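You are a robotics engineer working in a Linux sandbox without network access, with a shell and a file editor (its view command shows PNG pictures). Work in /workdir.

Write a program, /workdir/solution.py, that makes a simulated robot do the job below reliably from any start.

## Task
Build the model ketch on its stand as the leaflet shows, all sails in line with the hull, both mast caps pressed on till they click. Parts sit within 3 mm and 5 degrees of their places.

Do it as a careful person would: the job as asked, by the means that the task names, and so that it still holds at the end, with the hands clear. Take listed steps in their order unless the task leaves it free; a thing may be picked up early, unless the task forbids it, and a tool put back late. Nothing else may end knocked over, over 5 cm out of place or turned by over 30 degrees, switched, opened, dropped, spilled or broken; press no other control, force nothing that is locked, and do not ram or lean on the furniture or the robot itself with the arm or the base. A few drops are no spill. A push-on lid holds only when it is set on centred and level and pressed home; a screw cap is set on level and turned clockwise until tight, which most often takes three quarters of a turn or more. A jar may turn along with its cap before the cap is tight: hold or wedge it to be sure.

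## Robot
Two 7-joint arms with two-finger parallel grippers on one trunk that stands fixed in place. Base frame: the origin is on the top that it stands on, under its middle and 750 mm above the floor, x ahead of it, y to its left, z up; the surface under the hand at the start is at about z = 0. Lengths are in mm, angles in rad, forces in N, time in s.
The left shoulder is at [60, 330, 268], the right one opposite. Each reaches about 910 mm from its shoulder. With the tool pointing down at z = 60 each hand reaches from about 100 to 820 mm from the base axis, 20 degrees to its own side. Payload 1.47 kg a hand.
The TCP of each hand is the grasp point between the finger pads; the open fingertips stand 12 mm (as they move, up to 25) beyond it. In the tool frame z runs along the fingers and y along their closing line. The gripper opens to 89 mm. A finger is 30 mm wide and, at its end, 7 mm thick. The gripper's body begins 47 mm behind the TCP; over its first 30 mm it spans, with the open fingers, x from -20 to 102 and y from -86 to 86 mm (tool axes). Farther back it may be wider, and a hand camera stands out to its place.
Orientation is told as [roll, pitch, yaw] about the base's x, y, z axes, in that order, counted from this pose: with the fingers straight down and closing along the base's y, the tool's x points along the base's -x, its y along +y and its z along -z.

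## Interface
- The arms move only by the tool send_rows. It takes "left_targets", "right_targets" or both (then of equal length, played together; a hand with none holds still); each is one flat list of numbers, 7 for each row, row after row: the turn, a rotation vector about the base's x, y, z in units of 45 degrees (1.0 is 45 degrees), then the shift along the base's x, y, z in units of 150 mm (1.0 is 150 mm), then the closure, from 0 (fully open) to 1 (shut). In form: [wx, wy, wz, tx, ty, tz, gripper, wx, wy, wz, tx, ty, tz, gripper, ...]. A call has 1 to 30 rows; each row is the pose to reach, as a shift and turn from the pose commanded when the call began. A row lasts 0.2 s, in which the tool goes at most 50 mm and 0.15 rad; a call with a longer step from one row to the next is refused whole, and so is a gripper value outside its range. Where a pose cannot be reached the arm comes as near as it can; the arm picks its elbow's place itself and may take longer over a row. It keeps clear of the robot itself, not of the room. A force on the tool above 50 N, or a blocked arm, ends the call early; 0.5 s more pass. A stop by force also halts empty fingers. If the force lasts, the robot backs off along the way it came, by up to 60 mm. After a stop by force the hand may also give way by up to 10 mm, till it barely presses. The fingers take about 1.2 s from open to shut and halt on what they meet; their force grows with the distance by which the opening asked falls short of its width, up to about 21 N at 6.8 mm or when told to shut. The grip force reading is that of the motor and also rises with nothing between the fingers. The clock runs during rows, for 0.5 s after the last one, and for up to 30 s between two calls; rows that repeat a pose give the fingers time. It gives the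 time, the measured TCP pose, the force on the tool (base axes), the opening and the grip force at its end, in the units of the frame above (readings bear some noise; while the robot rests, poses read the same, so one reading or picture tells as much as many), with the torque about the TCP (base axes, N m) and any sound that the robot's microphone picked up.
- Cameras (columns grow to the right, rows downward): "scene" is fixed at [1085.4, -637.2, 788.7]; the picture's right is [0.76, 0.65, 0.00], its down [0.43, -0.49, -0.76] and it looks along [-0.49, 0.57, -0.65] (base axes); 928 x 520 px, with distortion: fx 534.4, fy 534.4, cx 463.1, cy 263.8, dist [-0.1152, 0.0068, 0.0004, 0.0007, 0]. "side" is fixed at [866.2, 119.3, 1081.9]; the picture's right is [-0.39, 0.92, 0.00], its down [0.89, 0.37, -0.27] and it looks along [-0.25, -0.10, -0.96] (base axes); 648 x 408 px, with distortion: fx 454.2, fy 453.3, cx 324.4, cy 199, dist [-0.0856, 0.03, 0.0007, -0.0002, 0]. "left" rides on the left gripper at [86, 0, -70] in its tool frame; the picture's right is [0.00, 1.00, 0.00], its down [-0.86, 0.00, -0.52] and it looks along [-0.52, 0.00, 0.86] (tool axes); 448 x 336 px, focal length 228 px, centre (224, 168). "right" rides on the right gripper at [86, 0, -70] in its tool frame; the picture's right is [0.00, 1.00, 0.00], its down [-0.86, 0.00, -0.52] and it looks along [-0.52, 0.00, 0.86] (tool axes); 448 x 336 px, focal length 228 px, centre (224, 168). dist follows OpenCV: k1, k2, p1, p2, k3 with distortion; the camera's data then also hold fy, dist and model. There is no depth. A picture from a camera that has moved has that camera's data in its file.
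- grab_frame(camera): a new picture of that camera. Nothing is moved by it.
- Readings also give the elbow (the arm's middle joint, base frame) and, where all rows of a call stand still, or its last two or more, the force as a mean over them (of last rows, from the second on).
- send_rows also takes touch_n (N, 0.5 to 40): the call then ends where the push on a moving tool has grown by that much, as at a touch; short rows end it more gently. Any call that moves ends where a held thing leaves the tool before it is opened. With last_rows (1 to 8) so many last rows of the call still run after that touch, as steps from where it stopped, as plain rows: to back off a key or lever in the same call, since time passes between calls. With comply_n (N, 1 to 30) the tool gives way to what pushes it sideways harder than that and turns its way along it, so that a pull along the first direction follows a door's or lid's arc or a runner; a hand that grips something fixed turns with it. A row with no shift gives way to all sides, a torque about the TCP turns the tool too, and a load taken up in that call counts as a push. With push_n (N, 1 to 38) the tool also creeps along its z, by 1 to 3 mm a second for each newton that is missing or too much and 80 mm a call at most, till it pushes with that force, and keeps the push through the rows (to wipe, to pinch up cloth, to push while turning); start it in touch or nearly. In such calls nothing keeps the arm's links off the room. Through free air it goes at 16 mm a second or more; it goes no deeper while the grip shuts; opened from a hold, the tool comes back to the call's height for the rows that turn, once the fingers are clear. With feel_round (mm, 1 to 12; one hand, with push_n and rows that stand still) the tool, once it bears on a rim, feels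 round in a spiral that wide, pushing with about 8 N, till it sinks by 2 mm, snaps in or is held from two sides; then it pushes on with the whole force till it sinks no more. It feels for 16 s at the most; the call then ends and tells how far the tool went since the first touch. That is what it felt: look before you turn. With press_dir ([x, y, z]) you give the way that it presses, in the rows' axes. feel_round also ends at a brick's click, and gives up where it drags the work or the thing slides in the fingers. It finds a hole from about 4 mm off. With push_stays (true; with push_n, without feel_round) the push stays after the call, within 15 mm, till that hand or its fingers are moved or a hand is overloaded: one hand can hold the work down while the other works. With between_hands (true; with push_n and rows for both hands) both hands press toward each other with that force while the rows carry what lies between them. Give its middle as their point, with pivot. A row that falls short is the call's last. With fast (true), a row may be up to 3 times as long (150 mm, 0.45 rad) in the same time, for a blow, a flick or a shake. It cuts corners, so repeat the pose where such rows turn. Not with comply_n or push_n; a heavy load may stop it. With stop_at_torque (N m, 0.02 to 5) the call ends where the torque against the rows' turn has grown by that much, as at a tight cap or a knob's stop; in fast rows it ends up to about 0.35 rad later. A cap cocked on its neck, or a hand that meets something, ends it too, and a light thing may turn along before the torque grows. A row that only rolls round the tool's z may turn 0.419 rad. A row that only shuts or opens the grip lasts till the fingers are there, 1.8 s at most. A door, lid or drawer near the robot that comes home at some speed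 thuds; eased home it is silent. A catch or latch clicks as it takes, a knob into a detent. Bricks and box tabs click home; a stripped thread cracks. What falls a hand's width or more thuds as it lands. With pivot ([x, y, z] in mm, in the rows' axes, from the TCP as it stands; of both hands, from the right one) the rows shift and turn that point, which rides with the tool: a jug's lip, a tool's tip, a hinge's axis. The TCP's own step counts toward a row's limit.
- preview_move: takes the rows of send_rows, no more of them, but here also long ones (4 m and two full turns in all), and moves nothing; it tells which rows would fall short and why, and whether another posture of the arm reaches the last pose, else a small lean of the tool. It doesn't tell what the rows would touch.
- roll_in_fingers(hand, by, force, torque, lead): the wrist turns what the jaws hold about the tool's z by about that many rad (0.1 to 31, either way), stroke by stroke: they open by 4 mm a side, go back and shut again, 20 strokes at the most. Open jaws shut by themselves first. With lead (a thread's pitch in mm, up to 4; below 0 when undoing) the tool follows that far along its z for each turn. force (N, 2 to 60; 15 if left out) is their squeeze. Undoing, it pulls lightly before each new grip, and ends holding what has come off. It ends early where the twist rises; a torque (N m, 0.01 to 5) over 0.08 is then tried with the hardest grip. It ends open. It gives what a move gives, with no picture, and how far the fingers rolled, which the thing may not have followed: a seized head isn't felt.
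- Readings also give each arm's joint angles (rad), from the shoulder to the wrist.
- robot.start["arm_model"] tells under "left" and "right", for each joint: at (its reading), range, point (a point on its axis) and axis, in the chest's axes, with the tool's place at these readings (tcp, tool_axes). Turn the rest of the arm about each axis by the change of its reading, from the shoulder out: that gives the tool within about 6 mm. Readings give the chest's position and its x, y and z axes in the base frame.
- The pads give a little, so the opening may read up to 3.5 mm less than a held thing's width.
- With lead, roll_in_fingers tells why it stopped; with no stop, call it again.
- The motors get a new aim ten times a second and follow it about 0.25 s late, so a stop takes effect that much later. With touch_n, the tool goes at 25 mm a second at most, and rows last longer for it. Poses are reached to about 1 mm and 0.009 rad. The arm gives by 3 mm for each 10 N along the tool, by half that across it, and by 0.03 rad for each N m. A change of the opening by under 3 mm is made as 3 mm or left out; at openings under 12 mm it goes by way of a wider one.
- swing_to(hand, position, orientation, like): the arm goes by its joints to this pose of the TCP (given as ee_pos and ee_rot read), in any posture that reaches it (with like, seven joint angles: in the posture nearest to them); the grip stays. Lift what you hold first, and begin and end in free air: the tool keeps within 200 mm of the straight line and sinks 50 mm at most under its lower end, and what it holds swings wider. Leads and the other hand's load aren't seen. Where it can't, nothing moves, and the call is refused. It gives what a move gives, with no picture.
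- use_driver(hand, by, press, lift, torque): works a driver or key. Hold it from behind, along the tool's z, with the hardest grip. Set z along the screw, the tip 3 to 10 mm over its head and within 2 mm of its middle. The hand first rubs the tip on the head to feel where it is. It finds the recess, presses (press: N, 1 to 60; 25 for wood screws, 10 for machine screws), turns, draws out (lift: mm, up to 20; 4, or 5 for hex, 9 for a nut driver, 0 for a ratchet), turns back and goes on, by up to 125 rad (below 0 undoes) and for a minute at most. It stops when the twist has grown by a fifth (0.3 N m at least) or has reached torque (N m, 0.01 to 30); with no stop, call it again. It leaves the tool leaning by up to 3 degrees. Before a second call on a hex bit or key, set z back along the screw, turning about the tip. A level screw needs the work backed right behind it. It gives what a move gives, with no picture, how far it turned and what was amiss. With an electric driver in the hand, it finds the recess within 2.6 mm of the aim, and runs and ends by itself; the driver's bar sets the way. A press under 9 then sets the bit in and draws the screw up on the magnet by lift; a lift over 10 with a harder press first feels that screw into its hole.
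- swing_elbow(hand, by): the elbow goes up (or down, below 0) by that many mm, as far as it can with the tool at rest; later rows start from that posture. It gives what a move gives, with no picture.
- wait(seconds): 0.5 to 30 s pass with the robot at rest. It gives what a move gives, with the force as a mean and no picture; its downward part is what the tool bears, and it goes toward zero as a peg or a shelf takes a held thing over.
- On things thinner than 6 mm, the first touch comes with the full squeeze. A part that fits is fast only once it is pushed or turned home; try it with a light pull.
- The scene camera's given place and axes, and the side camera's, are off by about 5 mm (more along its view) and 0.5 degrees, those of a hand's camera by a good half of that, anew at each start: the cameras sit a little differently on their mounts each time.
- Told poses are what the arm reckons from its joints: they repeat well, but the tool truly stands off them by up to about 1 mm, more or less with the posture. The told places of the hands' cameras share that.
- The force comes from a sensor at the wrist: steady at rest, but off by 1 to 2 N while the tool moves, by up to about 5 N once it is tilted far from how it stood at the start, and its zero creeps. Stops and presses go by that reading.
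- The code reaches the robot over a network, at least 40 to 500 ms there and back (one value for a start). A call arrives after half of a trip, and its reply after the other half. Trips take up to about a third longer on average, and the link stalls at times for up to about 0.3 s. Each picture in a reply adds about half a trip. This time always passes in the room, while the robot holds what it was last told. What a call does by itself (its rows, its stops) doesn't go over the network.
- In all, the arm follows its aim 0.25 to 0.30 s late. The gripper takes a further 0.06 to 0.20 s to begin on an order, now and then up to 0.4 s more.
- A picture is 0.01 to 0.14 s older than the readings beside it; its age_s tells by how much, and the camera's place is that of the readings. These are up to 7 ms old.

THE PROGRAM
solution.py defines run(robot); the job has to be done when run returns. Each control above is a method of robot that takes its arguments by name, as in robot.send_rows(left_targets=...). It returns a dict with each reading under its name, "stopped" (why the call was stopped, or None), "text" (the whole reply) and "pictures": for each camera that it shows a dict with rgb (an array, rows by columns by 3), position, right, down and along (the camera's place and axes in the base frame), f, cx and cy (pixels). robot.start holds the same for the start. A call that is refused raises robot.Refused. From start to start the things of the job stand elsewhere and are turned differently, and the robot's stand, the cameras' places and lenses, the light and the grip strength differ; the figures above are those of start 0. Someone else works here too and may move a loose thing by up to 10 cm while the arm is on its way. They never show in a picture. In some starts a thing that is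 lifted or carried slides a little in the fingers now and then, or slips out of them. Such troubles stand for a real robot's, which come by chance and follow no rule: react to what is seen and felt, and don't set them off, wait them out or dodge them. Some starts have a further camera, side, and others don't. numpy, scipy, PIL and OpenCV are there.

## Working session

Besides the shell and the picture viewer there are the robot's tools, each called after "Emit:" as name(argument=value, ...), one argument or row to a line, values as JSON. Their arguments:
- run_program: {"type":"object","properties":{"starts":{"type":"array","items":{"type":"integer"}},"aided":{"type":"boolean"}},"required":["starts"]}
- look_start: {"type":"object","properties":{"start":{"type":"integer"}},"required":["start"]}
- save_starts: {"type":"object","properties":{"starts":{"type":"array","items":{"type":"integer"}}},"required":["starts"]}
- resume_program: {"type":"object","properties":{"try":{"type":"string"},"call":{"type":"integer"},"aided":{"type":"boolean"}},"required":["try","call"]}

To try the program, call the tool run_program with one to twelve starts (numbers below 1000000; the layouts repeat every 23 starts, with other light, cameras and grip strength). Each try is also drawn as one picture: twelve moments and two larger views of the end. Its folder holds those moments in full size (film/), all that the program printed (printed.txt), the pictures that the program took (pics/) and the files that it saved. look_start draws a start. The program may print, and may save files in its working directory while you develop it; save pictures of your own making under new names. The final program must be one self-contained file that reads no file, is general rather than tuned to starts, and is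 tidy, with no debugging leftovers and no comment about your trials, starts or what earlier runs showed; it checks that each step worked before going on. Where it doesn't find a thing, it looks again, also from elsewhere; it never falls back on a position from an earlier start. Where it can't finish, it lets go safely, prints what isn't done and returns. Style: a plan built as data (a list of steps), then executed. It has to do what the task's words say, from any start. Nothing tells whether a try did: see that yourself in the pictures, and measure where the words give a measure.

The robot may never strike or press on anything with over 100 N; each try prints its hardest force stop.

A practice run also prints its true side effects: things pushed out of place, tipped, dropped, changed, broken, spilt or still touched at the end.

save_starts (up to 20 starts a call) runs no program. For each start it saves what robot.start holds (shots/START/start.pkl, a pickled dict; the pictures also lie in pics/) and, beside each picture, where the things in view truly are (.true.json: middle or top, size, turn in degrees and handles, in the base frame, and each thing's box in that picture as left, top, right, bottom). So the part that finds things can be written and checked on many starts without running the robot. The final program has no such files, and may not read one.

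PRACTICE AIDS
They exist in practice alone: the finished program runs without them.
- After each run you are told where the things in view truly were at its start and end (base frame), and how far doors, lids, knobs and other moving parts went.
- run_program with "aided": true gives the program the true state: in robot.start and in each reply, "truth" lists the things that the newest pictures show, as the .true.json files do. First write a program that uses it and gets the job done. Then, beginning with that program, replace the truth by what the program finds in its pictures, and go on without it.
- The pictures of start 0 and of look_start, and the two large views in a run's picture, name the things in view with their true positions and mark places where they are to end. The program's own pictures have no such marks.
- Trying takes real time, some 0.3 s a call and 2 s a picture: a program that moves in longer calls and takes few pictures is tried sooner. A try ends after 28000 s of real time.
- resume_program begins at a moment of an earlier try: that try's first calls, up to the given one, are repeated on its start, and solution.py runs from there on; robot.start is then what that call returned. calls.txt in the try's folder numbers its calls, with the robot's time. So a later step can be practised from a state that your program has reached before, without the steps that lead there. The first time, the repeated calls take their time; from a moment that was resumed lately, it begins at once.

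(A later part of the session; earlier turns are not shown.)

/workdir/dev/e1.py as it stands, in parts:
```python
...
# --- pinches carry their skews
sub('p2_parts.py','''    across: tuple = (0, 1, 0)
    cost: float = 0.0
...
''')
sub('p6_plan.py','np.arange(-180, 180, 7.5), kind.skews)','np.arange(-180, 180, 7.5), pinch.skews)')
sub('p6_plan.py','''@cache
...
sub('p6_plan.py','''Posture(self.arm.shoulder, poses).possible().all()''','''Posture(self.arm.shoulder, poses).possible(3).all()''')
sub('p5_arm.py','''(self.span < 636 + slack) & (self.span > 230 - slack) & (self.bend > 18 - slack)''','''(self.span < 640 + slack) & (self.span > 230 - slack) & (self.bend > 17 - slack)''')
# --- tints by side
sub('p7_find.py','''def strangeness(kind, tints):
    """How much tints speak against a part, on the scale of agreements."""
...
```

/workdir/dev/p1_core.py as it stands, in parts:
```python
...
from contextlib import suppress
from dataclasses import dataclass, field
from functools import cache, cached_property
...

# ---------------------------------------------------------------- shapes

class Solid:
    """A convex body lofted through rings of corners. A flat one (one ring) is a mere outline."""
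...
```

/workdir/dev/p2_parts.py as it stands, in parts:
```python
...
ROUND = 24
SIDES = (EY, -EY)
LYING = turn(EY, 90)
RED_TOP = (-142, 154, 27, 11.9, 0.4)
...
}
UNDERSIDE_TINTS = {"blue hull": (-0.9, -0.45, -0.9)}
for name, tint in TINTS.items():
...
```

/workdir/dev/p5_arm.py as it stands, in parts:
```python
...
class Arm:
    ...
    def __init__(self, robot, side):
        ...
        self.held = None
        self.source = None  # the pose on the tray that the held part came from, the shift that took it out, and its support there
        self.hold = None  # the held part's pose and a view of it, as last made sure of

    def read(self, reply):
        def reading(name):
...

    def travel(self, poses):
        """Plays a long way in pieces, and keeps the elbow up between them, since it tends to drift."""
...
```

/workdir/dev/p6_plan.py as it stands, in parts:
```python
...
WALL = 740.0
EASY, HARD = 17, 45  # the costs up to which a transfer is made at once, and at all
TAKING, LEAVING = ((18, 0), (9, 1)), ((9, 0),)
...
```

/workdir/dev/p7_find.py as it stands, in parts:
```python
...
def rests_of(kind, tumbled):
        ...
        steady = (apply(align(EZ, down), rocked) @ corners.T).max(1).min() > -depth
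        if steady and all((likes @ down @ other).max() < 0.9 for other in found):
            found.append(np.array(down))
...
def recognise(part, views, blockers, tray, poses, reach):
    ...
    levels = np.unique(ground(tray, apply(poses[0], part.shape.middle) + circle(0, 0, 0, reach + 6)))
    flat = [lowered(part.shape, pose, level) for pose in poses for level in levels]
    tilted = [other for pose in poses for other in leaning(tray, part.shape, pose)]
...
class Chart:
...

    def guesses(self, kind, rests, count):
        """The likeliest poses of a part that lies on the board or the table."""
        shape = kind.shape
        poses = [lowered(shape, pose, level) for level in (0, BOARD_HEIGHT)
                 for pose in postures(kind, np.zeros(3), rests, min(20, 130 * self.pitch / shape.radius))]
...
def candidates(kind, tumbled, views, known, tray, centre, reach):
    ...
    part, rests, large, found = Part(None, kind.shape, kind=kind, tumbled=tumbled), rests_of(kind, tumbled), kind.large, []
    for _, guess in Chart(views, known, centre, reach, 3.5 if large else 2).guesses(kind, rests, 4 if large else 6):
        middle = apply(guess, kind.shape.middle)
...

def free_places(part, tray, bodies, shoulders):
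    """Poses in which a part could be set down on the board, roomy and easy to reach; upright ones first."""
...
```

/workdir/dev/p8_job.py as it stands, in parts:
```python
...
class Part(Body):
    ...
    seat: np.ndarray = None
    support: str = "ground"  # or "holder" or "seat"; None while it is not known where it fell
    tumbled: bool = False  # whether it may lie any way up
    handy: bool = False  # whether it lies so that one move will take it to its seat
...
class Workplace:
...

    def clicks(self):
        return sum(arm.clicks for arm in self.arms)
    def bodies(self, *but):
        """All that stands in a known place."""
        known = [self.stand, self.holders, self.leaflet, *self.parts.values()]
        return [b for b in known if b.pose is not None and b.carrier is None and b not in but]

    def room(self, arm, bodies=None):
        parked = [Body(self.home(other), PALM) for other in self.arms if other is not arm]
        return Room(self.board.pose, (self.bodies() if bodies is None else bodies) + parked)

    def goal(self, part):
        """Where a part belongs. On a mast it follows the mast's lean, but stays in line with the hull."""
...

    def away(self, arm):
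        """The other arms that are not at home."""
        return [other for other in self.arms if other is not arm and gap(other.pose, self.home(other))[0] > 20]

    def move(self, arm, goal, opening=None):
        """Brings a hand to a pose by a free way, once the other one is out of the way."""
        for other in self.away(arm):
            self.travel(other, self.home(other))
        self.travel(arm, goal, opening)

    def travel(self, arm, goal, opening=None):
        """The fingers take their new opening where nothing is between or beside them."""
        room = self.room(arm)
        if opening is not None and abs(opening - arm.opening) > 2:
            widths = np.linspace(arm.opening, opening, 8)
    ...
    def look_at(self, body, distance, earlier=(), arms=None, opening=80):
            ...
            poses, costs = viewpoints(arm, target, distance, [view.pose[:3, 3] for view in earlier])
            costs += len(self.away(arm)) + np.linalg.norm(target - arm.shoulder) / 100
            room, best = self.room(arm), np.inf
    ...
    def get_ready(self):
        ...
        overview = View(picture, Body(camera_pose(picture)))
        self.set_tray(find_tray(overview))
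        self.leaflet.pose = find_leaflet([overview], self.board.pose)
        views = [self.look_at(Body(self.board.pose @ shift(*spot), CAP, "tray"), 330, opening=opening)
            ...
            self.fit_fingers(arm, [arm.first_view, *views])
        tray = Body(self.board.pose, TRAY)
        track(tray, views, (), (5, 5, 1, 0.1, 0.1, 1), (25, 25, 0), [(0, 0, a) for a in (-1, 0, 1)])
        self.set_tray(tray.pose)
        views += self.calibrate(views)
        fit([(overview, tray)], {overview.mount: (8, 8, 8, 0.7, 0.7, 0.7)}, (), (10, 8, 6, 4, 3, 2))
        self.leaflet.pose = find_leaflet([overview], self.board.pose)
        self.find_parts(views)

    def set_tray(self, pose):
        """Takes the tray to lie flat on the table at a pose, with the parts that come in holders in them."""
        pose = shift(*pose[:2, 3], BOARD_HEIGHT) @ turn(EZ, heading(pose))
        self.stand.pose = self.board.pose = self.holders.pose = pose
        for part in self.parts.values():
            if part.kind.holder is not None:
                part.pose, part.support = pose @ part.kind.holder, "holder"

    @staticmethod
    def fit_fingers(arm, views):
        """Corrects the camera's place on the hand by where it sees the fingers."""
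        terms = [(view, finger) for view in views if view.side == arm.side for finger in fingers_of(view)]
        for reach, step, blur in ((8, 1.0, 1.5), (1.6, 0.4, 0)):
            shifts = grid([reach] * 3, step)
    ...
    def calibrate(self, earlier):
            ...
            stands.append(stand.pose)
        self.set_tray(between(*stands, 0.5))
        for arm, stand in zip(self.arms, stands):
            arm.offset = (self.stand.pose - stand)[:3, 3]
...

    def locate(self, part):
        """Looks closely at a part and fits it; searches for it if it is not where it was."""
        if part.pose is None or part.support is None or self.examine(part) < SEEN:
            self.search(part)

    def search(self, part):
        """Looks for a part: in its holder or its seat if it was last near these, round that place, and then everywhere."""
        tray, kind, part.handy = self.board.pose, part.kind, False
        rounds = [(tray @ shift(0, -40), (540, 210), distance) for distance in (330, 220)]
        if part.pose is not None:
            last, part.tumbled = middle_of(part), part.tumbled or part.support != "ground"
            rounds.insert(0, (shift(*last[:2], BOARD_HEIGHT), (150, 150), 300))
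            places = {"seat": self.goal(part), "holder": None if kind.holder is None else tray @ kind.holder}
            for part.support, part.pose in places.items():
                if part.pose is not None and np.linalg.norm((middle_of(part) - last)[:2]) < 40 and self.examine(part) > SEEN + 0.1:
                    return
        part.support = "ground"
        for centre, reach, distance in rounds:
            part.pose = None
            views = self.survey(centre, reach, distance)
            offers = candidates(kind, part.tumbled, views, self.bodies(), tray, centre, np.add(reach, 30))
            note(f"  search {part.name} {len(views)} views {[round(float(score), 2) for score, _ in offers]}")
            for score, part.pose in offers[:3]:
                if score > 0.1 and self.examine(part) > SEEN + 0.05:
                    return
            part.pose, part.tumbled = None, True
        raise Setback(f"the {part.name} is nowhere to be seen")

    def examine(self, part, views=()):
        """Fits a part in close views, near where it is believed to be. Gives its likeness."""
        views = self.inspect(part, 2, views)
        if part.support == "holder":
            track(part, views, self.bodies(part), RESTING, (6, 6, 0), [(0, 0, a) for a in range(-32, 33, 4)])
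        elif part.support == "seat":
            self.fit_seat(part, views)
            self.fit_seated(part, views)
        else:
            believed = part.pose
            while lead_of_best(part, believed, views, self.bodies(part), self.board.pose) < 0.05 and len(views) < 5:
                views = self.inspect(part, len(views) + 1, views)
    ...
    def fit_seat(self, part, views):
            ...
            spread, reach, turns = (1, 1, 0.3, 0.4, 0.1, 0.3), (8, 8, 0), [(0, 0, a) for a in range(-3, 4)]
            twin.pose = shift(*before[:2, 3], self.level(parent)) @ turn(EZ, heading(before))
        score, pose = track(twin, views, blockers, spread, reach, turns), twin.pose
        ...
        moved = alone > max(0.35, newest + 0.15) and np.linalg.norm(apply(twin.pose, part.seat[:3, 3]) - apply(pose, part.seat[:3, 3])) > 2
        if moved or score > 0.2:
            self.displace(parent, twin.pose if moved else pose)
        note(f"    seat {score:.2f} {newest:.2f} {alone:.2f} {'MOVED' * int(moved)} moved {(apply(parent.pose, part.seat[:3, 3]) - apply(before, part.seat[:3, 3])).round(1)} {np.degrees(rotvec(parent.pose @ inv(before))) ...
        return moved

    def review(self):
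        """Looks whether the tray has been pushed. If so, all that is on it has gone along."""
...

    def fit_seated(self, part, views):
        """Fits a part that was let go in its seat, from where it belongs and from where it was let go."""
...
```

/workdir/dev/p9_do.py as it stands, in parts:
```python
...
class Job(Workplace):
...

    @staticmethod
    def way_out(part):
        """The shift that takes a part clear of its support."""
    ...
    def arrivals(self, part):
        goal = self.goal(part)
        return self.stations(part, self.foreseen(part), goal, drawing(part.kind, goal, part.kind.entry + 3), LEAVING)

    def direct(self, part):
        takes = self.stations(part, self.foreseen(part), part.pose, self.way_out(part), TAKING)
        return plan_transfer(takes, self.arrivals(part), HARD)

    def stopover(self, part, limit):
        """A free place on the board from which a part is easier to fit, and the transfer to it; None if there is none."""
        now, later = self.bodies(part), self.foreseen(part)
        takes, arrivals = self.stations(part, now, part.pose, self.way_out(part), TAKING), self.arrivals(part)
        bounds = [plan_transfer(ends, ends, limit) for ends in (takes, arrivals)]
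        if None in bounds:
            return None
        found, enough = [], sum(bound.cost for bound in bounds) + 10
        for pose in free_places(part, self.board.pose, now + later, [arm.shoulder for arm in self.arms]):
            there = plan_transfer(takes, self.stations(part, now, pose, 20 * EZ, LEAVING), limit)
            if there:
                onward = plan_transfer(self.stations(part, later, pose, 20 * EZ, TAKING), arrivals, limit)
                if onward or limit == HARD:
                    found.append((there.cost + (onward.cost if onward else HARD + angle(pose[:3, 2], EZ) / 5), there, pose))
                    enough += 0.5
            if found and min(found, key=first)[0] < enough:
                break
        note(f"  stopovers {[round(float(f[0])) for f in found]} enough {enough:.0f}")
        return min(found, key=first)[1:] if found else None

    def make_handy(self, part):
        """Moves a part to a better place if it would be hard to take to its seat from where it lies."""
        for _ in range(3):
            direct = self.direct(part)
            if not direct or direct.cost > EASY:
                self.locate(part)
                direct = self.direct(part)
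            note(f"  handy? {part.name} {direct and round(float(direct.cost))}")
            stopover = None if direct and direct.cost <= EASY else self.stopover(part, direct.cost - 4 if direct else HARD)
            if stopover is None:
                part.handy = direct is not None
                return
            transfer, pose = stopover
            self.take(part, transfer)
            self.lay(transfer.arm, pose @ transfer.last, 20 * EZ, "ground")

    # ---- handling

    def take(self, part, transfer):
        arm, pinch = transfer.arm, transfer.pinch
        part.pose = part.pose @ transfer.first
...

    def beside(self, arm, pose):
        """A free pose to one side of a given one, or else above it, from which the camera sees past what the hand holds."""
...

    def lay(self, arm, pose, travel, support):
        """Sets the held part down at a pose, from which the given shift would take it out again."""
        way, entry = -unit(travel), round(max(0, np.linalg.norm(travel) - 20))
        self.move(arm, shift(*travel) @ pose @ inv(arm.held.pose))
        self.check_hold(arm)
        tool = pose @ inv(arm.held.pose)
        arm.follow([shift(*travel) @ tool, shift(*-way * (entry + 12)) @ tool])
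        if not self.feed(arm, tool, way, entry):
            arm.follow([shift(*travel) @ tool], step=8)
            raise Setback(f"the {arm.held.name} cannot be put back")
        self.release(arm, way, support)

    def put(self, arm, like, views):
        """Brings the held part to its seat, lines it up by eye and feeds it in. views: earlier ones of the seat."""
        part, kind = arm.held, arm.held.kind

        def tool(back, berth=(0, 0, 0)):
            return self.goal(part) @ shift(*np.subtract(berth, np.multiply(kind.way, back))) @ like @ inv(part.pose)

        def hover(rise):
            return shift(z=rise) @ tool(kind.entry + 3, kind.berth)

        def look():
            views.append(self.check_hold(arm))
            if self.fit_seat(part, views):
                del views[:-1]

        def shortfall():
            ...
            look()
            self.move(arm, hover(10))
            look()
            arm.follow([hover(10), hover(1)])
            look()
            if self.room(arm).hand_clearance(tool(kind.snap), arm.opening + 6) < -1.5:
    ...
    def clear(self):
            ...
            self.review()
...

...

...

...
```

```bash
cd /workdir/dev; cat > e2.py <<'E'
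from sub import sub
import re
def cut(f,a,b,new):
    s=open(f).read();i=s.index(a);j=s.index(b,i) if b else len(s);open(f,'w').write(s[:i]+new+s[j:])
sub('p2_parts.py','(-0.9, -0.45, -0.9)','(-0.55, -0.31, -0.59)')
sub('p2_parts.py','SIDES = (EY, -EY)\n','')
sub('p7_find.py','''        if steady and all(''','''        if steady and depth > 2.5 * faces[:, 3].max() and all(''')
cut('p7_find.py','def free_places(',None,'''def free_places(part, rests, tray, bodies, shoulders):
    """Poses in which a part could be set down on the board, roomy and easy to reach; the most upright ones first."""
    kind, shape = part.kind, part.shape
    things = cKDTree(Room(tray, bodies).points[:, :2])
    spots = apply(tray, grid((390, 140, 0), 26) + BOARD.middle * (1, 1, 0))
    distances = np.linalg.norm((spots[:, None] - shoulders)[..., :2], axis=2)
    reach = (np.abs(distances.min(1) - 430) / 80) ** 2 + np.linalg.norm(spots - middle_of(part), axis=1) / 250
    for rest in sorted(rests, key=lambda rest: rest[2]):
        ranked = []
        for pose in postures(kind, np.zeros(3), [rest], 30):
            pose = lowered(shape, turn(EZ, heading(tray)) @ pose, 0)
            shadow = np.unique(np.round(apply(pose, shape.skin[0])[:, :2] / 10), axis=0) * 10
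            gaps = things.query(spots[:, None, :2] + shadow, distance_upper_bound=50)[0].min(1)
            costs = np.where(gaps > 16, reach + ((50 - gaps).clip(0) / 15) ** 2, np.inf)
            for _ in range(5):
                k = costs.argmin()
                ranked.append((costs[k], shift(*spots[k]) @ pose))
                costs[np.linalg.norm(spots - spots[k], axis=1) < 120] = np.inf
        yield from (pose for cost, pose in sorted(ranked, key=first)[:36] if cost < np.inf)
''')
# ---------------- p5
sub('p5_arm.py','''        self.hold = None  # the held part's pose and a view of it, as last made sure of
''','''        self.hold = None  # the held part's pose and a view of it, as last made sure of
        self.waiting = False  # whether it stays where it is while the other arm moves
''')
# ---------------- p8
sub('p8_job.py','''        parked = [Body(self.home(other), PALM) for other in self.arms if other is not arm]
        return Room(self.board.pose, (self.bodies() if bodies is None else bodies) + parked)
''','''        other = self.other(arm)
        parked = hand_bodies(other.pose, other.opening) if other.waiting else [Body(self.home(other), PALM)]
        if other.waiting and other.held:
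            parked.append(Body(other.pose @ other.held.pose, other.held.shape))
        return Room(self.board.pose, (self.bodies() if bodies is None else bodies) + parked)
''')
sub('p8_job.py','''    def clicks(self):''','''    def other(self, arm):
        return self.arms[arm is self.arms[0]]

    def clicks(self):''')
cut('p8_job.py','    def away(self, arm):','    def travel(self','''    def away(self, arm):
        return gap(arm.pose, self.home(arm))[0] > 20

    def move(self, arm, goal, opening=None):
        """Brings a hand to a pose by a free way, once the other one is out of the way."""
        other = self.other(arm)
        if self.away(other) and not other.waiting:
            self.travel(other, self.home(other))
        self.travel(arm, goal, opening)

''')
sub('p8_job.py','costs += len(self.away(arm)) + np','costs += self.away(self.other(arm)) + np')
sub('p9_do.py','totals[k] + len(self.away(arm))','totals[k] + self.away(self.other(arm))')
sub('p8_job.py','''        self.set_tray(find_tray(overview))
''','''        self.set_board(find_tray(overview))
        self.stand.pose = self.board.pose
''')
cut('p8_job.py','        tray = Body(self.board.pose, TRAY)\n','    @staticmethod\n    def fit_fingers','''        tray = Body(self.board.pose, TRAY)
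        track(tray, views, (), (5, 5, 1, 0.1, 0.1, 1), (25, 25, 0), [(0, 0, a) for a in (-1, 0, 1)])
        self.set_board(tray.pose)
        self.stand.pose = self.board.pose
        self.find_stand(views)
        views += self.calibrate(views)
        fit([(view, self.board) for view in views], {self.board: (2, 2, 0.3, 0, 0, 0.3)}, self.bodies(), (3, 2, 2))
        self.set_board(self.board.pose)
        note(f"board from stand {(inv(self.stand.pose) @ self.board.pose)[:2, 3].round(1)} {heading(inv(self.stand.pose) @ self.board.pose):.2f}")
        fit([(overview, self.board), (overview, self.stand)], {overview.mount: (8, 8, 8, 0.7, 0.7, 0.7)}, (), (10, 8, 6, 4, 3, 2))
        self.leaflet.pose = find_leaflet([overview], self.board.pose)
        self.find_parts(views)

    def set_board(self, pose):
        """Takes the board to lie flat on the table at a pose, with the parts that come in holders in them."""
        self.board.pose = self.holders.pose = flat(pose, BOARD_HEIGHT)
        for part in self.parts.values():
            if part.kind.holder is not None:
                part.pose, part.support = self.board.pose @ part.kind.holder, "holder"

''')
sub('p8_job.py','''        self.set_tray(between(*stands, 0.5))
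''','''        self.stand.pose = flat(between(*stands, 0.5), BOARD_HEIGHT)
''')
sub('p8_job.py','twin.pose = shift(*before[:2, 3], self.level(parent)) @ turn(EZ, heading(before))','twin.pose = flat(before, self.level(parent))')
sub('p1_core.py','''

# ---------------------------------------------------------------- shapes''','''

def flat(pose, z):
    """A pose made level, at a height."""
    return shift(*pose[:2, 3], z) @ turn(EZ, heading(pose))


# ---------------------------------------------------------------- shapes''')
cut('p8_job.py','    def locate(self, part):','    def examine(self','''    def locate(self, part):
        """Looks closely at a part and fits it; searches for it if it is not plainly where it was."""
        score = -np.inf if part.pose is None or part.support is None else self.examine(part)
        if score < (part.kind.sure if part.support == "ground" else SEEN):
            self.search(part, score)

    def search(self, part, score=-np.inf):
        """Looks for a part: in its holder or its seat if it was last near these, round that place, and then everywhere.

        score: its likeness where it is believed to be. The longer the search, the less of a likeness will do.
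        """
        tray, kind, part.handy = self.board.pose, part.kind, False
        found = [(score if part.support == "ground" else -np.inf, part.pose)]
        rounds = [(tray @ shift(0, -40), (540, 210), distance, share) for distance, share in ((330, 0.7), (220, 0.6))]
        if part.pose is not None:
            last, part.tumbled = middle_of(part), part.tumbled or part.support != "ground"
            rounds.insert(0, (shift(*last[:2], BOARD_HEIGHT), (150, 150), 300, 0.8))
            places = {"seat": self.goal(part), "holder": None if kind.holder is None else tray @ kind.holder}
            for part.support, part.pose in places.items():
                if part.pose is not None and np.linalg.norm((middle_of(part) - last)[:2]) < 40 and self.examine(part) > 0.83 * kind.sure:
                    return
        part.support = "ground"
        for centre, reach, distance, share in rounds:
            part.pose = None
            views = self.survey(centre, reach, distance)
            offers = candidates(kind, part.tumbled, views, self.bodies(), tray, centre, np.add(reach, 30))
            note(f"  search {part.name} {len(views)} views {[round(float(score), 2) for score, _ in offers]}")
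            for score, part.pose in offers[:3]:
                if score > 0.1 and max(found, key=first)[0] < kind.sure:
                    found.append((self.examine(part), part.pose))
            score, part.pose = max(found, key=first)
            if score > share * kind.sure:
                return
            part.pose, part.tumbled = None, True
        raise Setback(f"the {part.name} is nowhere to be seen")

''')
sub('p8_job.py','''        if moved or score > 0.2:
            self.displace(parent, twin.pose if moved else pose)
''','''        if moved or score > (0.2 if parent.pivot else 0.3):
            self.displace(parent, twin.pose if moved else pose)
        elif not parent.pivot:
            raise Setback(f"the {parent.name} is not where it was")
''')
cut('p8_job.py','    def review(self):','    def fit_seated(','''    def find_stand(self, views=()):
        """Looks whether the stand has been pushed, by the uppermost hull on it. All that is built has then gone along."""
        top = [self.stand, *[part for part in self.riders(self.stand) if part.shape in (RED_HULL, BLUE_HULL)]][-1]
        views = self.inspect(top, 2, views, [arm for arm in self.arms if not arm.held])
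        twin = Body(flat(top.pose, self.level(top)), top.shape)
        turns = [(0, 0, a) for a in np.arange(-30, 31, 1.5)]
        score = track(twin, views, self.bodies(top), (2, 2, 0.3, 0, 0, 0.5), (110, 110, 0), turns)
        note(f"  review {top.name} {score:.2f} {np.round(gap(twin.pose, top.pose), 1)}")
        if score > 0.3:
            self.displace(self.stand, flat(twin.pose, BOARD_HEIGHT))
            self.displace(top, twin.pose)
        elif top is not self.stand and not self.riders(top):
            top.built, top.support = False, None
            self.find_stand()

''')
E
python e2.py; grep -n "away(" p*.py
```

```text
p8_job.py:127:    def away(self, arm):
p8_job.py:133:        if self.away(other) and not other.waiting:
p8_job.py:166:            costs += self.away(self.other(arm)) + np.linalg.norm(target - arm.shoulder) / 100
p9_do.py:253:        for arm in self.away(None):
p9_do.py:300:                    found.append((totals[k] + self.away(self.other(arm)), arm, poses[k]))
```

```bash
cd /workdir/dev; cat >> sub.py <<'E'
def cut(f,a,b,new):
    s=open(f).read();i=s.index(a);j=s.index(b,i) if b else len(s);open(f,'w').write(s[:i]+new+s[j:])
E
cat > e3.py <<'E'
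from sub import sub,cut
sub('p1_core.py','from dataclasses import dataclass, field','from dataclasses import dataclass, field, replace')
sub('p5_arm.py','''        self.waiting = False  # whether it stays where it is while the other arm moves
''','')
sub('p5_arm.py','''        self.source = None  # the pose on the tray that the held part came from, the shift that took it out, and its support there
''','''        self.source = None  # where the held part can go back to: a pose, the shift that takes it out, and its support there
''')
cut('p8_job.py','        other = self.other(arm)\n        parked','    def goal(','''        """What an arm has to keep clear of, once the other one is at home."""
        return Room(self.board.pose, [*(self.bodies() if bodies is None else bodies), Body(self.home(self.other(arm)), PALM)])

''')
sub('p8_job.py','if self.away(other) and not other.waiting:','if self.away(other):')
sub('p8_job.py','''        """The fingers take their new opening where nothing is between or beside them."""
        room = self.room(arm)
''','''        """Brings a hand to a pose by a free way. The fingers take their new opening where nothing is between or beside them."""
        other = self.other(arm)
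        load = [Body(other.pose @ other.held.pose, other.held.shape)] if other.held else []
        room = Room(self.board.pose, self.bodies() + hand_bodies(other.pose, other.opening) + load)
''')
sub('p8_job.py','"""Brings a hand to a pose by a free way, once the other one is out of the way."""','"""Brings a hand to a pose, once the other one is at home."""')
sub('p8_job.py','''        known = [self.stand, self.holders, self.leaflet, *self.parts.values()]
        return [b for b in known if b.pose is not None and b.carrier is None and b not in but]
''','''        known = [self.stand, self.holders, self.leaflet, *[part for part in self.parts.values() if part.support]]
        return [body for body in known if body.pose is not None and body not in but]
''')
sub('p8_job.py','''    support: str = "ground"  # or "holder" or "seat"; None while it is not known where it fell
''','''    support: str = "ground"  # or "holder" or "seat"; None while it is held, or it is not known where it fell
    perch: float = 0.0  # how far above the board the top is that it lies on, if that is the stand's or a hull's
''')
cut('p8_job.py','        tray, kind, part.handy = self.board.pose','    def examine(self','''        tray, kind, part.handy = self.board.pose, part.kind, False
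        found = [(score if part.support == "ground" else -np.inf, part.pose, part.perch)]
        rounds = [(tray @ shift(0, -40), (540, 210), distance, [], share) for distance, share in ((330, 0.7), (220, 0.6))]
        if part.pose is not None:
            last, part.tumbled = middle_of(part), part.tumbled or part.support != "ground"
            places = {"seat": self.goal(part), "holder": None if kind.holder is None else tray @ kind.holder}
            for part.support, part.pose in places.items():
                if part.pose is not None and np.linalg.norm((middle_of(part) - last)[:2]) < 40 and self.examine(part) > 0.83 * kind.sure:
                    return
            stack = [self.stand, *self.hulls(part)]
            tops = [(under[-1].pose @ shift(z=under[-1].shape.solids[0].corners[:, 2].max() + 1), (140, 30), 200, under, 0.9)
                    for under in (stack, stack[:1])[:len(stack)]]
            near = np.abs(apply(inv(self.stand.pose), last)[:2] / (220, 100)).max() < 1
            rounds = [(shift(*last[:2], BOARD_HEIGHT), (150, 150), 300, [], 0.8), *tops * near, rounds[0], *tops * (not near), rounds[1]]
        part.support = "ground"
        for centre, reach, distance, under, share in rounds:
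            part.pose, part.perch = None, centre[2, 3] - 1 - BOARD_HEIGHT if under else 0.0
            views = self.survey(centre, reach, distance)
            offers = candidates(kind, part.tumbled, views, self.bodies(*under), shift(z=part.perch) @ tray, centre, np.add(reach, 30))
            note(f"  search {part.name} {len(views)} views perch {part.perch:.0f} {[round(float(score), 2) for score, _ in offers]}")
            for score, part.pose in offers[:3]:
                if score > 0.1 + 0.1 * len(under[:1]) and max(found, key=first)[0] < kind.sure:
                    found.append((self.examine(part), part.pose, part.perch))
            score, part.pose, part.perch = max(found, key=first)
            if score > share * kind.sure:
                return
            part.tumbled = True
        part.pose = None
        raise Setback(f"the {part.name} is nowhere to be seen")

''')
sub('p8_job.py','''            believed = part.pose
            while lead_of_best(part, believed, views, self.bodies(part), self.board.pose) < 0.05''','''            believed, floor = part.pose, shift(z=part.perch) @ self.board.pose
            while lead_of_best(part, believed, views, self.bodies(part), floor) < 0.05''')
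sub('p8_job.py','''    @staticmethod
    def home(arm):''','''    def hulls(self, *but):
        """The hulls that are on the stand, the lower one first."""
        return [part for part in self.parts.values() if part.shape in (RED_HULL, BLUE_HULL) and part.support == "seat" and part not in but]

    @staticmethod
    def home(arm):''')
sub('p8_job.py','''        top = [self.stand, *[part for part in self.riders(self.stand) if part.shape in (RED_HULL, BLUE_HULL)]][-1]
''','''        top = [self.stand, *self.hulls()][-1]
''')
sub('p8_job.py','''        elif top is not self.stand and not self.riders(top):
            top.built, top.support = False, None
''','''        elif top is not self.stand and not top.built:
            top.support = None
''')
sub('p7_find.py','''    def guesses(self, kind, rests, count):
        """The likeliest poses of a part that lies on the board or the table."""''','''    def guesses(self, kind, rests, levels, count):
        """The likeliest poses of a part that lies at one of the levels."""''')
sub('p7_find.py','for level in (0, BOARD_HEIGHT)','for level in levels')
sub('p7_find.py','''    for _, guess in Chart(views, known, centre, reach, 3.5 if large else 2).guesses(kind, rests, 4 if large else 6):''',
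'''    chart = Chart(views, known, centre, reach, 3.5 if large else 2)
    for _, guess in chart.guesses(kind, rests, np.unique(ground(tray, chart.spots)), 4 if large else 6):''')
# ---------------- p9
sub('p9_do.py','''        return self.stations(part, self.foreseen(part), goal, drawing(part.kind, goal, part.kind.entry + 3), LEAVING)

    def direct(self, part):
        takes = self.stations(part, self.foreseen(part), part.pose, self.way_out(part), TAKING)
        return plan_transfer(takes, self.arrivals(part), HARD)
''','''        stations = self.stations(part, self.foreseen(part), goal, drawing(part.kind, goal, part.kind.entry + 3), LEAVING)
        for station in stations:
            station.costs[skews_of(part.kind) > 0] = np.inf
        return stations

    def ends(self, part):
        return self.stations(part, self.foreseen(part), part.pose, self.way_out(part), TAKING), self.arrivals(part)

    def direct(self, part):
        return plan_transfer(*self.ends(part), HARD)

    def relay(self, part):
        return plan_relay(*self.ends(part), DESPERATE)
''')
cut('p9_do.py','    def stopover(self','    def beside(self','''    def stopover(self, part, limit):
        """A free place on the board from which a part is easier to fit: the whole cost, the transfer to it and its pose."""
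        now, later = self.bodies(part), self.foreseen(part)
        takes, arrivals = self.stations(part, now, part.pose, self.way_out(part), TAKING), self.arrivals(part)
        bounds = [plan_transfer(ends, ends, limit) for ends in (takes, arrivals)]
        if None in bounds:
            return None
        found, enough = [], sum(bound.cost for bound in bounds) + 10
        for pose in free_places(part, rests_of(part.kind, part.tumbled), self.board.pose, now + later, [arm.shoulder for arm in self.arms]):
            there = plan_transfer(takes, self.stations(part, now, pose, 20 * EZ, LEAVING), limit)
            if there:
                onward = plan_transfer(self.stations(part, later, pose, 20 * EZ, TAKING), arrivals, limit)
                if onward or limit == HARD:
                    found.append((there.cost + (onward.cost if onward else 2 * HARD + angle(pose[:3, 2], EZ) / 3), there, pose))
                    enough += 0.5 if onward else 5
            if found and min(found, key=first)[0] < enough:
                break
        note(f"  stopovers {[round(float(f[0])) for f in found]} enough {enough:.0f}")
        return min(found, key=first, default=None)

    def make_handy(self, part):
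        """Moves a part to a better place if it would be hard to take to its seat from where it lies."""
        for _ in range(3):
            direct = part.support and self.direct(part)
            if not direct or direct.cost > EASY:
                self.locate(part)
                direct = self.direct(part)
            note(f"  handy? {part.name} {direct and round(float(direct.cost))}")
            stopover = None if direct and direct.cost <= EASY else self.stopover(part, direct.cost - 4 if direct else HARD)
            if not stopover or stopover[0] > 2 * HARD:
                part.handy = bool(direct or self.relay(part))
                if part.handy or not stopover:
                    return
            _, transfer, pose = stopover
            self.take(part, transfer)
            self.lay(transfer.arm, pose @ transfer.last, 20 * EZ, "ground")

    # ---- handling

    def grasp(self, part, transfer, blockers):
        """Lines a hand that hovers before a part up by eye, and shuts it on the part. Gives the part's pose in the hand."""
        arm, pinch, believed = transfer.arm, transfer.pinch, part.pose
        spread = (1, 1, 0.2, 0.4, 0.4, 0.7) if part.support else (1.5, 1.5, 1.5, 1, 1, 1)
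        hover, reach = self.look(arm), 25 if part.kind.large and part.support == "ground" else 3
        track(part, [hover], blockers, spread, (reach, reach, 0))
        score = likeness(part, [hover], blockers)
        note(f"    hover {score:.2f}", part)
        if score < part.kind.sure * (0.6 if part.kind.large else 0.35) or gap(believed, part.pose)[0] > 6:
            raise Setback(f"the {part.name} is not where it was")
        tool = part.pose @ transfer.grasp
        arm.follow([tool @ shift(z=-finger_tip(pinch.width) - 20)])
        if arm.follow([tool], touch_n=5) and gap(arm.pose, tool)[0] > 2:
            raise Setback(f"the fingers met something beside the {part.name}")
        if self.room(arm).bounds(apply(tool, hand_corners(pinch.width))) < 1.5:
            arm.follow([shift(z=-3) @ tool], step=0.7, touch_n=1.5)
        fit([(hover, part), (self.look(arm), part)], {part: spread}, blockers, (3, 2, 2))
        arm.grip(0)
        note(f"    gripped {arm.opening} force {arm.force}")
        if abs(arm.opening - pinch.width) > 2.5 + 0.05 * pinch.width or arm.opening < 1:
            arm.grip(transfer.opening)
            raise Setback(f"the grip missed the {part.name}")
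        held = inv(arm.pose) @ part.pose
        point, across = apply(held, pinch.point), held[:3, :3] @ pinch.across
        return shift(y=-point[1]) @ about(point, align(across, EY * np.sign(across[1]))) @ held

    def hold(self, arm, part, pose, source):
        """Notes that a hand holds a part at a pose, and how that looks."""
        part.pose, part.carrier, part.support, part.handy, part.built = pose, arm.side, None, False, False
        arm.held, arm.source, part.misses, part.clicks = part, source, [], self.clicks()
        arm.hold = pose, self.look(arm)

    def take(self, part, transfer):
        arm, part.pose = transfer.arm, part.pose @ transfer.first
        tool = part.pose @ transfer.grasp
        note(f"  take {part.name} {arm.side} cost {transfer.cost:.1f} tilt {angle(tool[:3, 2], -EZ):.0f} grasp {transfer.grasp[:3, 3].round(1)} z {transfer.grasp[:3, 2].round(2)} x {transfer.grasp[:3, 0].round(2)} open {transfer.opening}")
        part.misses.append(tool)
        self.move(arm, tool @ shift(z=-BACK_OFF), transfer.opening)
        held, way_out = self.grasp(part, transfer, self.bodies(part)), self.way_out(part)
        self.hold(arm, part, held, (part.pose, way_out, part.support))
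        arm.follow([shift(*way_out) @ arm.aim], step=12)
        self.check_hold(arm)

    def hand_over(self, transfer, meeting):
        """Holds a part out at a pose, and takes it over with the other hand."""
        taker, giver = transfer.arm, self.other(transfer.arm)
        part, holder = giver.held, giver.held.kind.holder
        note(f"  hand over {part.name} to {taker.side} at {meeting[:3, 3].round()} cost {transfer.cost:.1f} grasp {transfer.grasp[:3, 3].round(1)} z {transfer.grasp[:3, 2].round(2)}")
        self.move(giver, meeting @ inv(part.pose))
        self.check_hold(giver)
        offered = replace(part, pose=giver.pose @ part.pose, carrier=None)
        self.travel(taker, offered.pose @ transfer.grasp @ shift(z=-BACK_OFF), transfer.opening)
        held = self.grasp(offered, transfer, self.bodies() + hand_bodies(giver.pose, giver.opening))
        giver.held = None
        self.hold(taker, part, held, holder is not None and (self.board.pose @ holder, EZ * (20 + part.kind.draw), "holder"))
        giver.grip(max(14, giver.opening + 9))
        giver.back_off()
        self.check_hold(taker)

    def check_hold(self, arm, insist=True):
        """Looks whether the part has slid in the fingers, and fits it there. insist: a large one has to be made out."""
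        view, blockers, part = self.look(arm), self.bodies(), arm.held
        part.pose, earlier = arm.hold
        before = anchor = part.pose

        def scores():
            return np.array([agreement([(v, part)], blockers)[0] for v in (view, earlier)])

        if part.kind.swivels:
            seek(part, [view], blockers, swivelled(before, range(-8, 9)), (0, 0, 0), HELD, 2)
        else:
            fit([(view, part)], {part: HELD}, blockers, (3, 2, 2))
        near, unmoved = part.pose, scores()
        poses = [turn(EY, a) @ near for a in (-16, -8, -4, 0, 4, 8, 16)]
        sideways = part.kind.large  # of a small part, one view does not tell how far off it is
        seek(part, [view], blockers, poses, (8 * sideways, 0, 8), (0.3 + 2 * sideways, 0.3, 2, 0.8, 3, 0.8), 2)
        gain = scores() - unmoved
        slid = gain[0] > 0.1 and gain[0] - gain[1] > 0.22 and unmoved[0] + gain[0] > 0.3
        if slid:
            arm.hold = part.pose, view
        else:
            part.pose = near
        score = scores()[0]
        if part.kind.large and score < 0.8 * part.kind.sure:
            near = part.pose
            poses = [turn(EX, a) @ turn(EY, b) @ before for a in range(-24, 25, 4) for b in range(-32, 33, 4)]
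            if seek(part, [view], blockers, poses, (8, 5, 10), (2, 2, 2, 3, 3, 3), 5, 2.5) > max(score + 0.1, 0.7 * part.kind.sure):
                arm.hold = part.pose, view
            else:
                part.pose = near
            note(f"    wide {scores()[0]:.2f}")
        d = part.pose @ inv(anchor)
        note(f"    held {unmoved.round(2)} gain {gain.round(2)} {'SLID' * int(slid)} opening {arm.opening} moved {(middle_of(part) - apply(anchor, part.shape.middle)).round(1)} {np.degrees(rotvec(d)).round(1)} force {arm.force}")
        if insist and part.kind.large and scores()[0] < 0.55 * part.kind.sure:
            raise Setback(f"the {part.name} cannot be made out in the hand")
        return view

''')
cut('p9_do.py','    def lay(self','    def put(self','''    def lay(self, arm, pose, travel, support):
        """Sets the held part down at a pose, from which the given shift would take it out again."""
        way, entry, part = -unit(travel), round(max(0, np.linalg.norm(travel) - 20)), arm.held
        above = shift(*travel + 25 * EZ * (part.kind.large and not entry))
        self.move(arm, above @ pose @ inv(part.pose))
        self.check_hold(arm, insist=False)
        tool = pose @ inv(part.pose)
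        arm.follow([above @ tool])
        arm.follow([shift(*-way * (entry + 12)) @ tool], touch_n=3)
        if not self.feed(arm, tool, way, entry):
            arm.follow([above @ tool], step=8)
            raise Setback(f"the {part.name} cannot be put back")
        part.perch = 0.0 if apply(pose, part.shape.corners)[:, 2].min() < BOARD_HEIGHT + 5 else part.perch
        self.release(arm, way, support)

    def put_back(self, arm):
        """Sets the held part down where it came from or, if that has failed, on a free place just as it hangs."""
        part, room, places = arm.held, self.room(arm), [arm.source] if arm.source else []
        arm.source, downward = None, part.pose[2, :3]
        free = free_places(part, [downward], self.board.pose, self.bodies(), [arm.shoulder])
        for pose, travel, support in itertools.chain(places, ((pose, 20 * EZ, None) for pose in free)):
            tools = stack(lambda s: shift(*travel * s) @ pose @ inv(part.pose), (0, 0.5, 1))
            if np.isfinite(Posture(arm.shoulder, tools).strain).all() and min(room.hand_clearance(tool, arm.opening) for tool in tools) > -2:
                return self.lay(arm, pose, travel, support)
        raise Setback(f"there is no place for the {part.name}")

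''')
sub('p9_do.py','''            self.move(arm, hover(10))
            look()
''','''            free = arm.force
            self.move(arm, hover(10))
            look()
''')
sub('p9_do.py','''            if self.room(arm).hand_clearance(tool(kind.snap)''','''            if np.linalg.norm(arm.force - free) > 3:
                arm.follow([hover(25)], step=8)
                raise Setback(f"the {part.name} meets something on the way")
            if self.room(arm).hand_clearance(tool(kind.snap)''')
cut('p9_do.py','        for arm in self.away(None):',"    # ---- the plan's actions",'''        for arm in self.arms:
            if self.away(arm) and not arm.held:
                arm.back_off()
        if self.stand.pose is not None:
            self.find_stand()
        for arm in self.arms:
            if arm.held:
                self.put_back(arm)

''')
sub('p9_do.py','''            if not other.built and not other.handy and other.pose is not None and other.support in ("ground", "holder"):
''','''            if not other.built and not other.handy and other.pose is not None and other.support != "seat":
''')
sub('p9_do.py','''            transfer = self.direct(part)
            if transfer is None:
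                part.handy = False
                raise Setback(f"no grasp serves for the {part.name}")
            self.take(part, transfer)
            self.put(transfer.arm, transfer.last, views)
''','''            transfer = self.direct(part)
            transfers, meetings = ([transfer], []) if transfer else self.relay(part) or ([], [])
            if not transfers:
                part.handy = False
                raise Setback(f"no grasp serves for the {part.name}")
            self.take(part, transfers[0])
            for transfer, meeting in zip(transfers[1:], meetings):
                self.hand_over(transfer, meeting)
            self.put(transfer.arm, transfer.last, views)
''')
sub('p6_plan.py','EASY, HARD = 17, 45  # the costs up to which a transfer is made at once, and at all','EASY, HARD, DESPERATE = 17, 45, 80  # the costs up to which a transfer is made at once, or at all, and a relay')
E
python e3.py; cat > t37.py <<'E'
from t28 import *
for k in (43,44,45):
    job,arm=setup('030_start10',k);p=arm.held
    p.support=None
    if k==43: hold=(p.pose,job.views[42])
    arm.hold=hold;job.look=lambda a:job.views[k];t0=time.time()
    try: job.check_hold(arm)
    except Setback as e: print(e)
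    hold=arm.hold;print(time.time()-t0)
E
python t37.py
```

```text
    wide 0.05 
    held [0.05 0.11] gain [ 0.1  -0.02]  opening 57.2 moved [-0.1  0.1  0.3] [-0.2  0.2 -0.3] force [0. 0. 0.] 
the blue hull cannot be made out in the hand
1.5908265113830566
    wide 0.37 
    held [0.07 0.12] gain [0.15 0.06]  opening 57.6 moved [-12.6  -3.6   5. ] [-11.6  17.3  -0.5] force [0. 0. 0.] 
1.6408021450042725
    wide 0.33 
    held [0.33 0.33] gain [ 0.08 -0.03]  opening 57.6 moved [ 0.2 -0.4  0.3] [-0.2 -0.9  0.4] force [0. 0. 0.] 
1.3838410377502441
```

```bash
cd /workdir/dev; cat > e4.py <<'E'
from sub import sub,cut
cut('p9_do.py','        score = scores()[0]\n','        d = part.pose @ inv(anchor)','''        score, near = scores()[0], part.pose
        if part.kind.large and score < 0.7 * part.kind.sure:
            poses = [turn(EX, a) @ turn(EY, b) @ before for a in range(-24, 25, 4) for b in range(-32, 33, 4)]
            wide = seek(part, [view], blockers, poses, (10, 5, 12), (3, 2, 3, 4, 4, 3), 8, 2)
            note(f"    wide {score:.2f} {wide:.2f}")
            arm.hold = (part.pose, view) if wide > max(score + 0.1, 0.3) else (near, earlier)
            part.pose = arm.hold[0]
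            if insist and wide < 0.9 * part.kind.sure:
                raise Setback(f"the {part.name} cannot be made out in the hand")
''')
sub('p9_do.py','''        if insist and part.kind.large and scores()[0] < 0.55 * part.kind.sure:
            raise Setback(f"the {part.name} cannot be made out in the hand")
        return view''','''        return view''')
E
python e4.py; python t37.py; cat > t34.py <<'E'
"offline: recovery planning after a drop: t34.py RUNS names reps seed"
from t28 import *
import t15
dice=np.random.default_rng(int(sys.argv[4]))
quiet=lambda *a:None
for g in (devlib.__dict__,Job.stopover.__globals__): g['note']=quiet
def dropped(run,n,r):
    job=job_of(run,17);p=job.parts[n]
    for o in job.parts.values():
        if o is p: break
        o.pose=job.goal(o);o.built=True;o.support='seat'
    a,b=middle_of(p),job.goal(p)[:3,3]
    for _ in range(400):
        spot=(a+(b-a)*dice.uniform(0,1)**2+dice.normal(0,45,3))*(1,1,0)
        pose=shift(*spot)@turn(EZ,dice.uniform(0,360))@align(r,-EZ)@shift(*-p.shape.middle)
        levels=ground(job.board.pose,apply(pose,p.shape.corners));p.pose=lowered(p.shape,pose,levels.max())
        if np.ptp(levels)==0 and all(p.shape.distance(apply(inv(p.pose)@b.pose,b.shape.skin[0]))>1.5 for b in job.bodies(p)): break
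    p.support='ground';p.tumbled=True
    return job,p
if __name__=='__main__':
 runs=sys.argv[1].split(',')
 for n in sys.argv[2].split(','):
  for r in rests_of(KINDS[n],True):
    row=[]
    for rep in range(int(sys.argv[3])):
        job,p=dropped(runs[dice.integers(len(runs))],n,r);t0=time.time();steps=[];at=middle_of(p)-job.board.pose[:3,3]
        job.locate=lambda part:None
        job.take=lambda part,t:steps.append('%.0f'%t.cost)
        def lay(arm,pose,*a): p.pose=pose;steps.append('>%.0f '%angle(pose[:3,2],EZ))
        job.lay=lay
        job.make_handy(p);d=job.direct(p);R=None if d else job.relay(p)
        row.append(''.join(steps)+('d%.0f'%d.cost if d else 'R'+'+'.join('%.0f'%t.cost for t in R[0]) if R else 'FAIL@%d,%d'%tuple(at[:2]))+'(%ds)'%(time.time()-t0))
    print(n,r.round(1),' | '.join(row),flush=True)
E
sed -i 's/^import t15$/import t15,devlib/' t34.py
R=030_start1,030_start4,030_start5,030_start7,030_start10,030_start14
(timeout 560 python t34.py $R 'hatch,dinghy,cabin' 4 1 > /tmp/a.txt 2>&1 &) ; timeout 560 python t34.py $R 'rudder,small sail,large sail,topsail,foresail,bowsprit,short mast,long mast' 4 1 > /tmp/b.txt 2>&1; cat /tmp/a.txt /tmp/b.txt
```

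```text
    wide 0.05 0.33 
the blue hull cannot be made out in the hand
2.8536674976348877
    wide 0.22 0.37 
the blue hull cannot be made out in the hand
1.7199981212615967
    held [0.21 0.36] gain [ 0.15 -0.13] SLID opening 57.6 moved [ 2.7 -0.3 -2.6] [ 0.8 -7.9  0.9] force [0. 0. 0.] 
0.1215517520904541
hatch [-0. -0. -1.] d12(3s) | d5(2s) | d4(2s) | d4(1s)
Traceback (most recent call last):
  File "/workdir/dev/t34.py", line 26, in <module>
    job,p=dropped(runs[dice.integers(len(runs))],n,r);t0=time.time();steps=[];at=middle_of(p)-job.board.pose[:3,3]
          ~~~~~~~^^^^^^^^^^^^^^^^^^^^^^^^^^^^^^^^^^^^
  File "/workdir/dev/t34.py", line 12, in dropped
    a,b=middle_of(p),job.goal(p)[:3,3]
        ~~~~~~~~~^^^
  File "/workdir/dev/p8_job.py", line 68, in middle_of
    return apply(body.pose, body.shape.middle)
  File "/workdir/dev/p1_core.py", line 52, in apply
    return np.asarray(points, float) @ pose[:3, :3].T + pose[:3, 3]
                                       ~~~~^^^^^^^^
TypeError: 'NoneType' object is not subscriptable
rudder [ 0.   1.  -0.1] R12+14(11s) | R9+6(9s) | R9+7(9s) | R9+6(10s)
rudder [-0.  -1.  -0.1] FAIL@25,-195(8s) | R10+14(8s) | FAIL@71,-310(6s) | R9+7(10s)
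small sail [-0.1 -1.   0. ] FAIL@-30,-154(8s) | R9+1(7s) | FAIL@17,-159(5s) | FAIL@-47,-153(5s)
small sail [-0.1  1.  -0. ] R10+1(7s) | R9+3(8s) | R9+2(9s) | R10+1(8s)
large sail [-0. -1.  0.] R9+2(12s) | R11+3(10s) | R16+2(9s) | R11+2(9s)
large sail [-0.  1. -0.] R13+2(8s) | FAIL@-199,-323(5s) | R10+2(8s) | R9+2(10s)
topsail [-0.1  1.  -0. ] 9>90 9>90 9>90 FAIL@-53,302(30s) | FAIL@-21,179(7s) | R15+0+6(12s) | R8+7(10s)
topsail [-0.1 -1.   0. ] FAIL@-32,204(6s) | FAIL@0,200(7s) | FAIL@113,51(6s) | 13>90 9>90 9>90 FAIL@-73,325(24s)
foresail [ 0. -1. -0.] FAIL@16,241(6s) | FAIL@38,239(4s) | R14+0(8s) | R14+0(6s)
foresail [-0.  1. -0.] R14+0(6s) | R14+0(6s) | R14+0(6s) | FAIL@-29,249(4s)
bowsprit [-0. -0. -1.] 9>0 d13(8s) | d13(1s) | d13(1s) | d13(1s)
short mast [ 1.  -0.2  0. ] FAIL@-15,-194(6s) | FAIL@-8,-337(5s) | FAIL@-35,-294(5s) | FAIL@31,-159(6s)
long mast [-0.9 -0.5 -0. ] FAIL@6,325(7s) | FAIL@11,291(6s) | FAIL@6,182(6s) | FAIL@10,388(5s)
```

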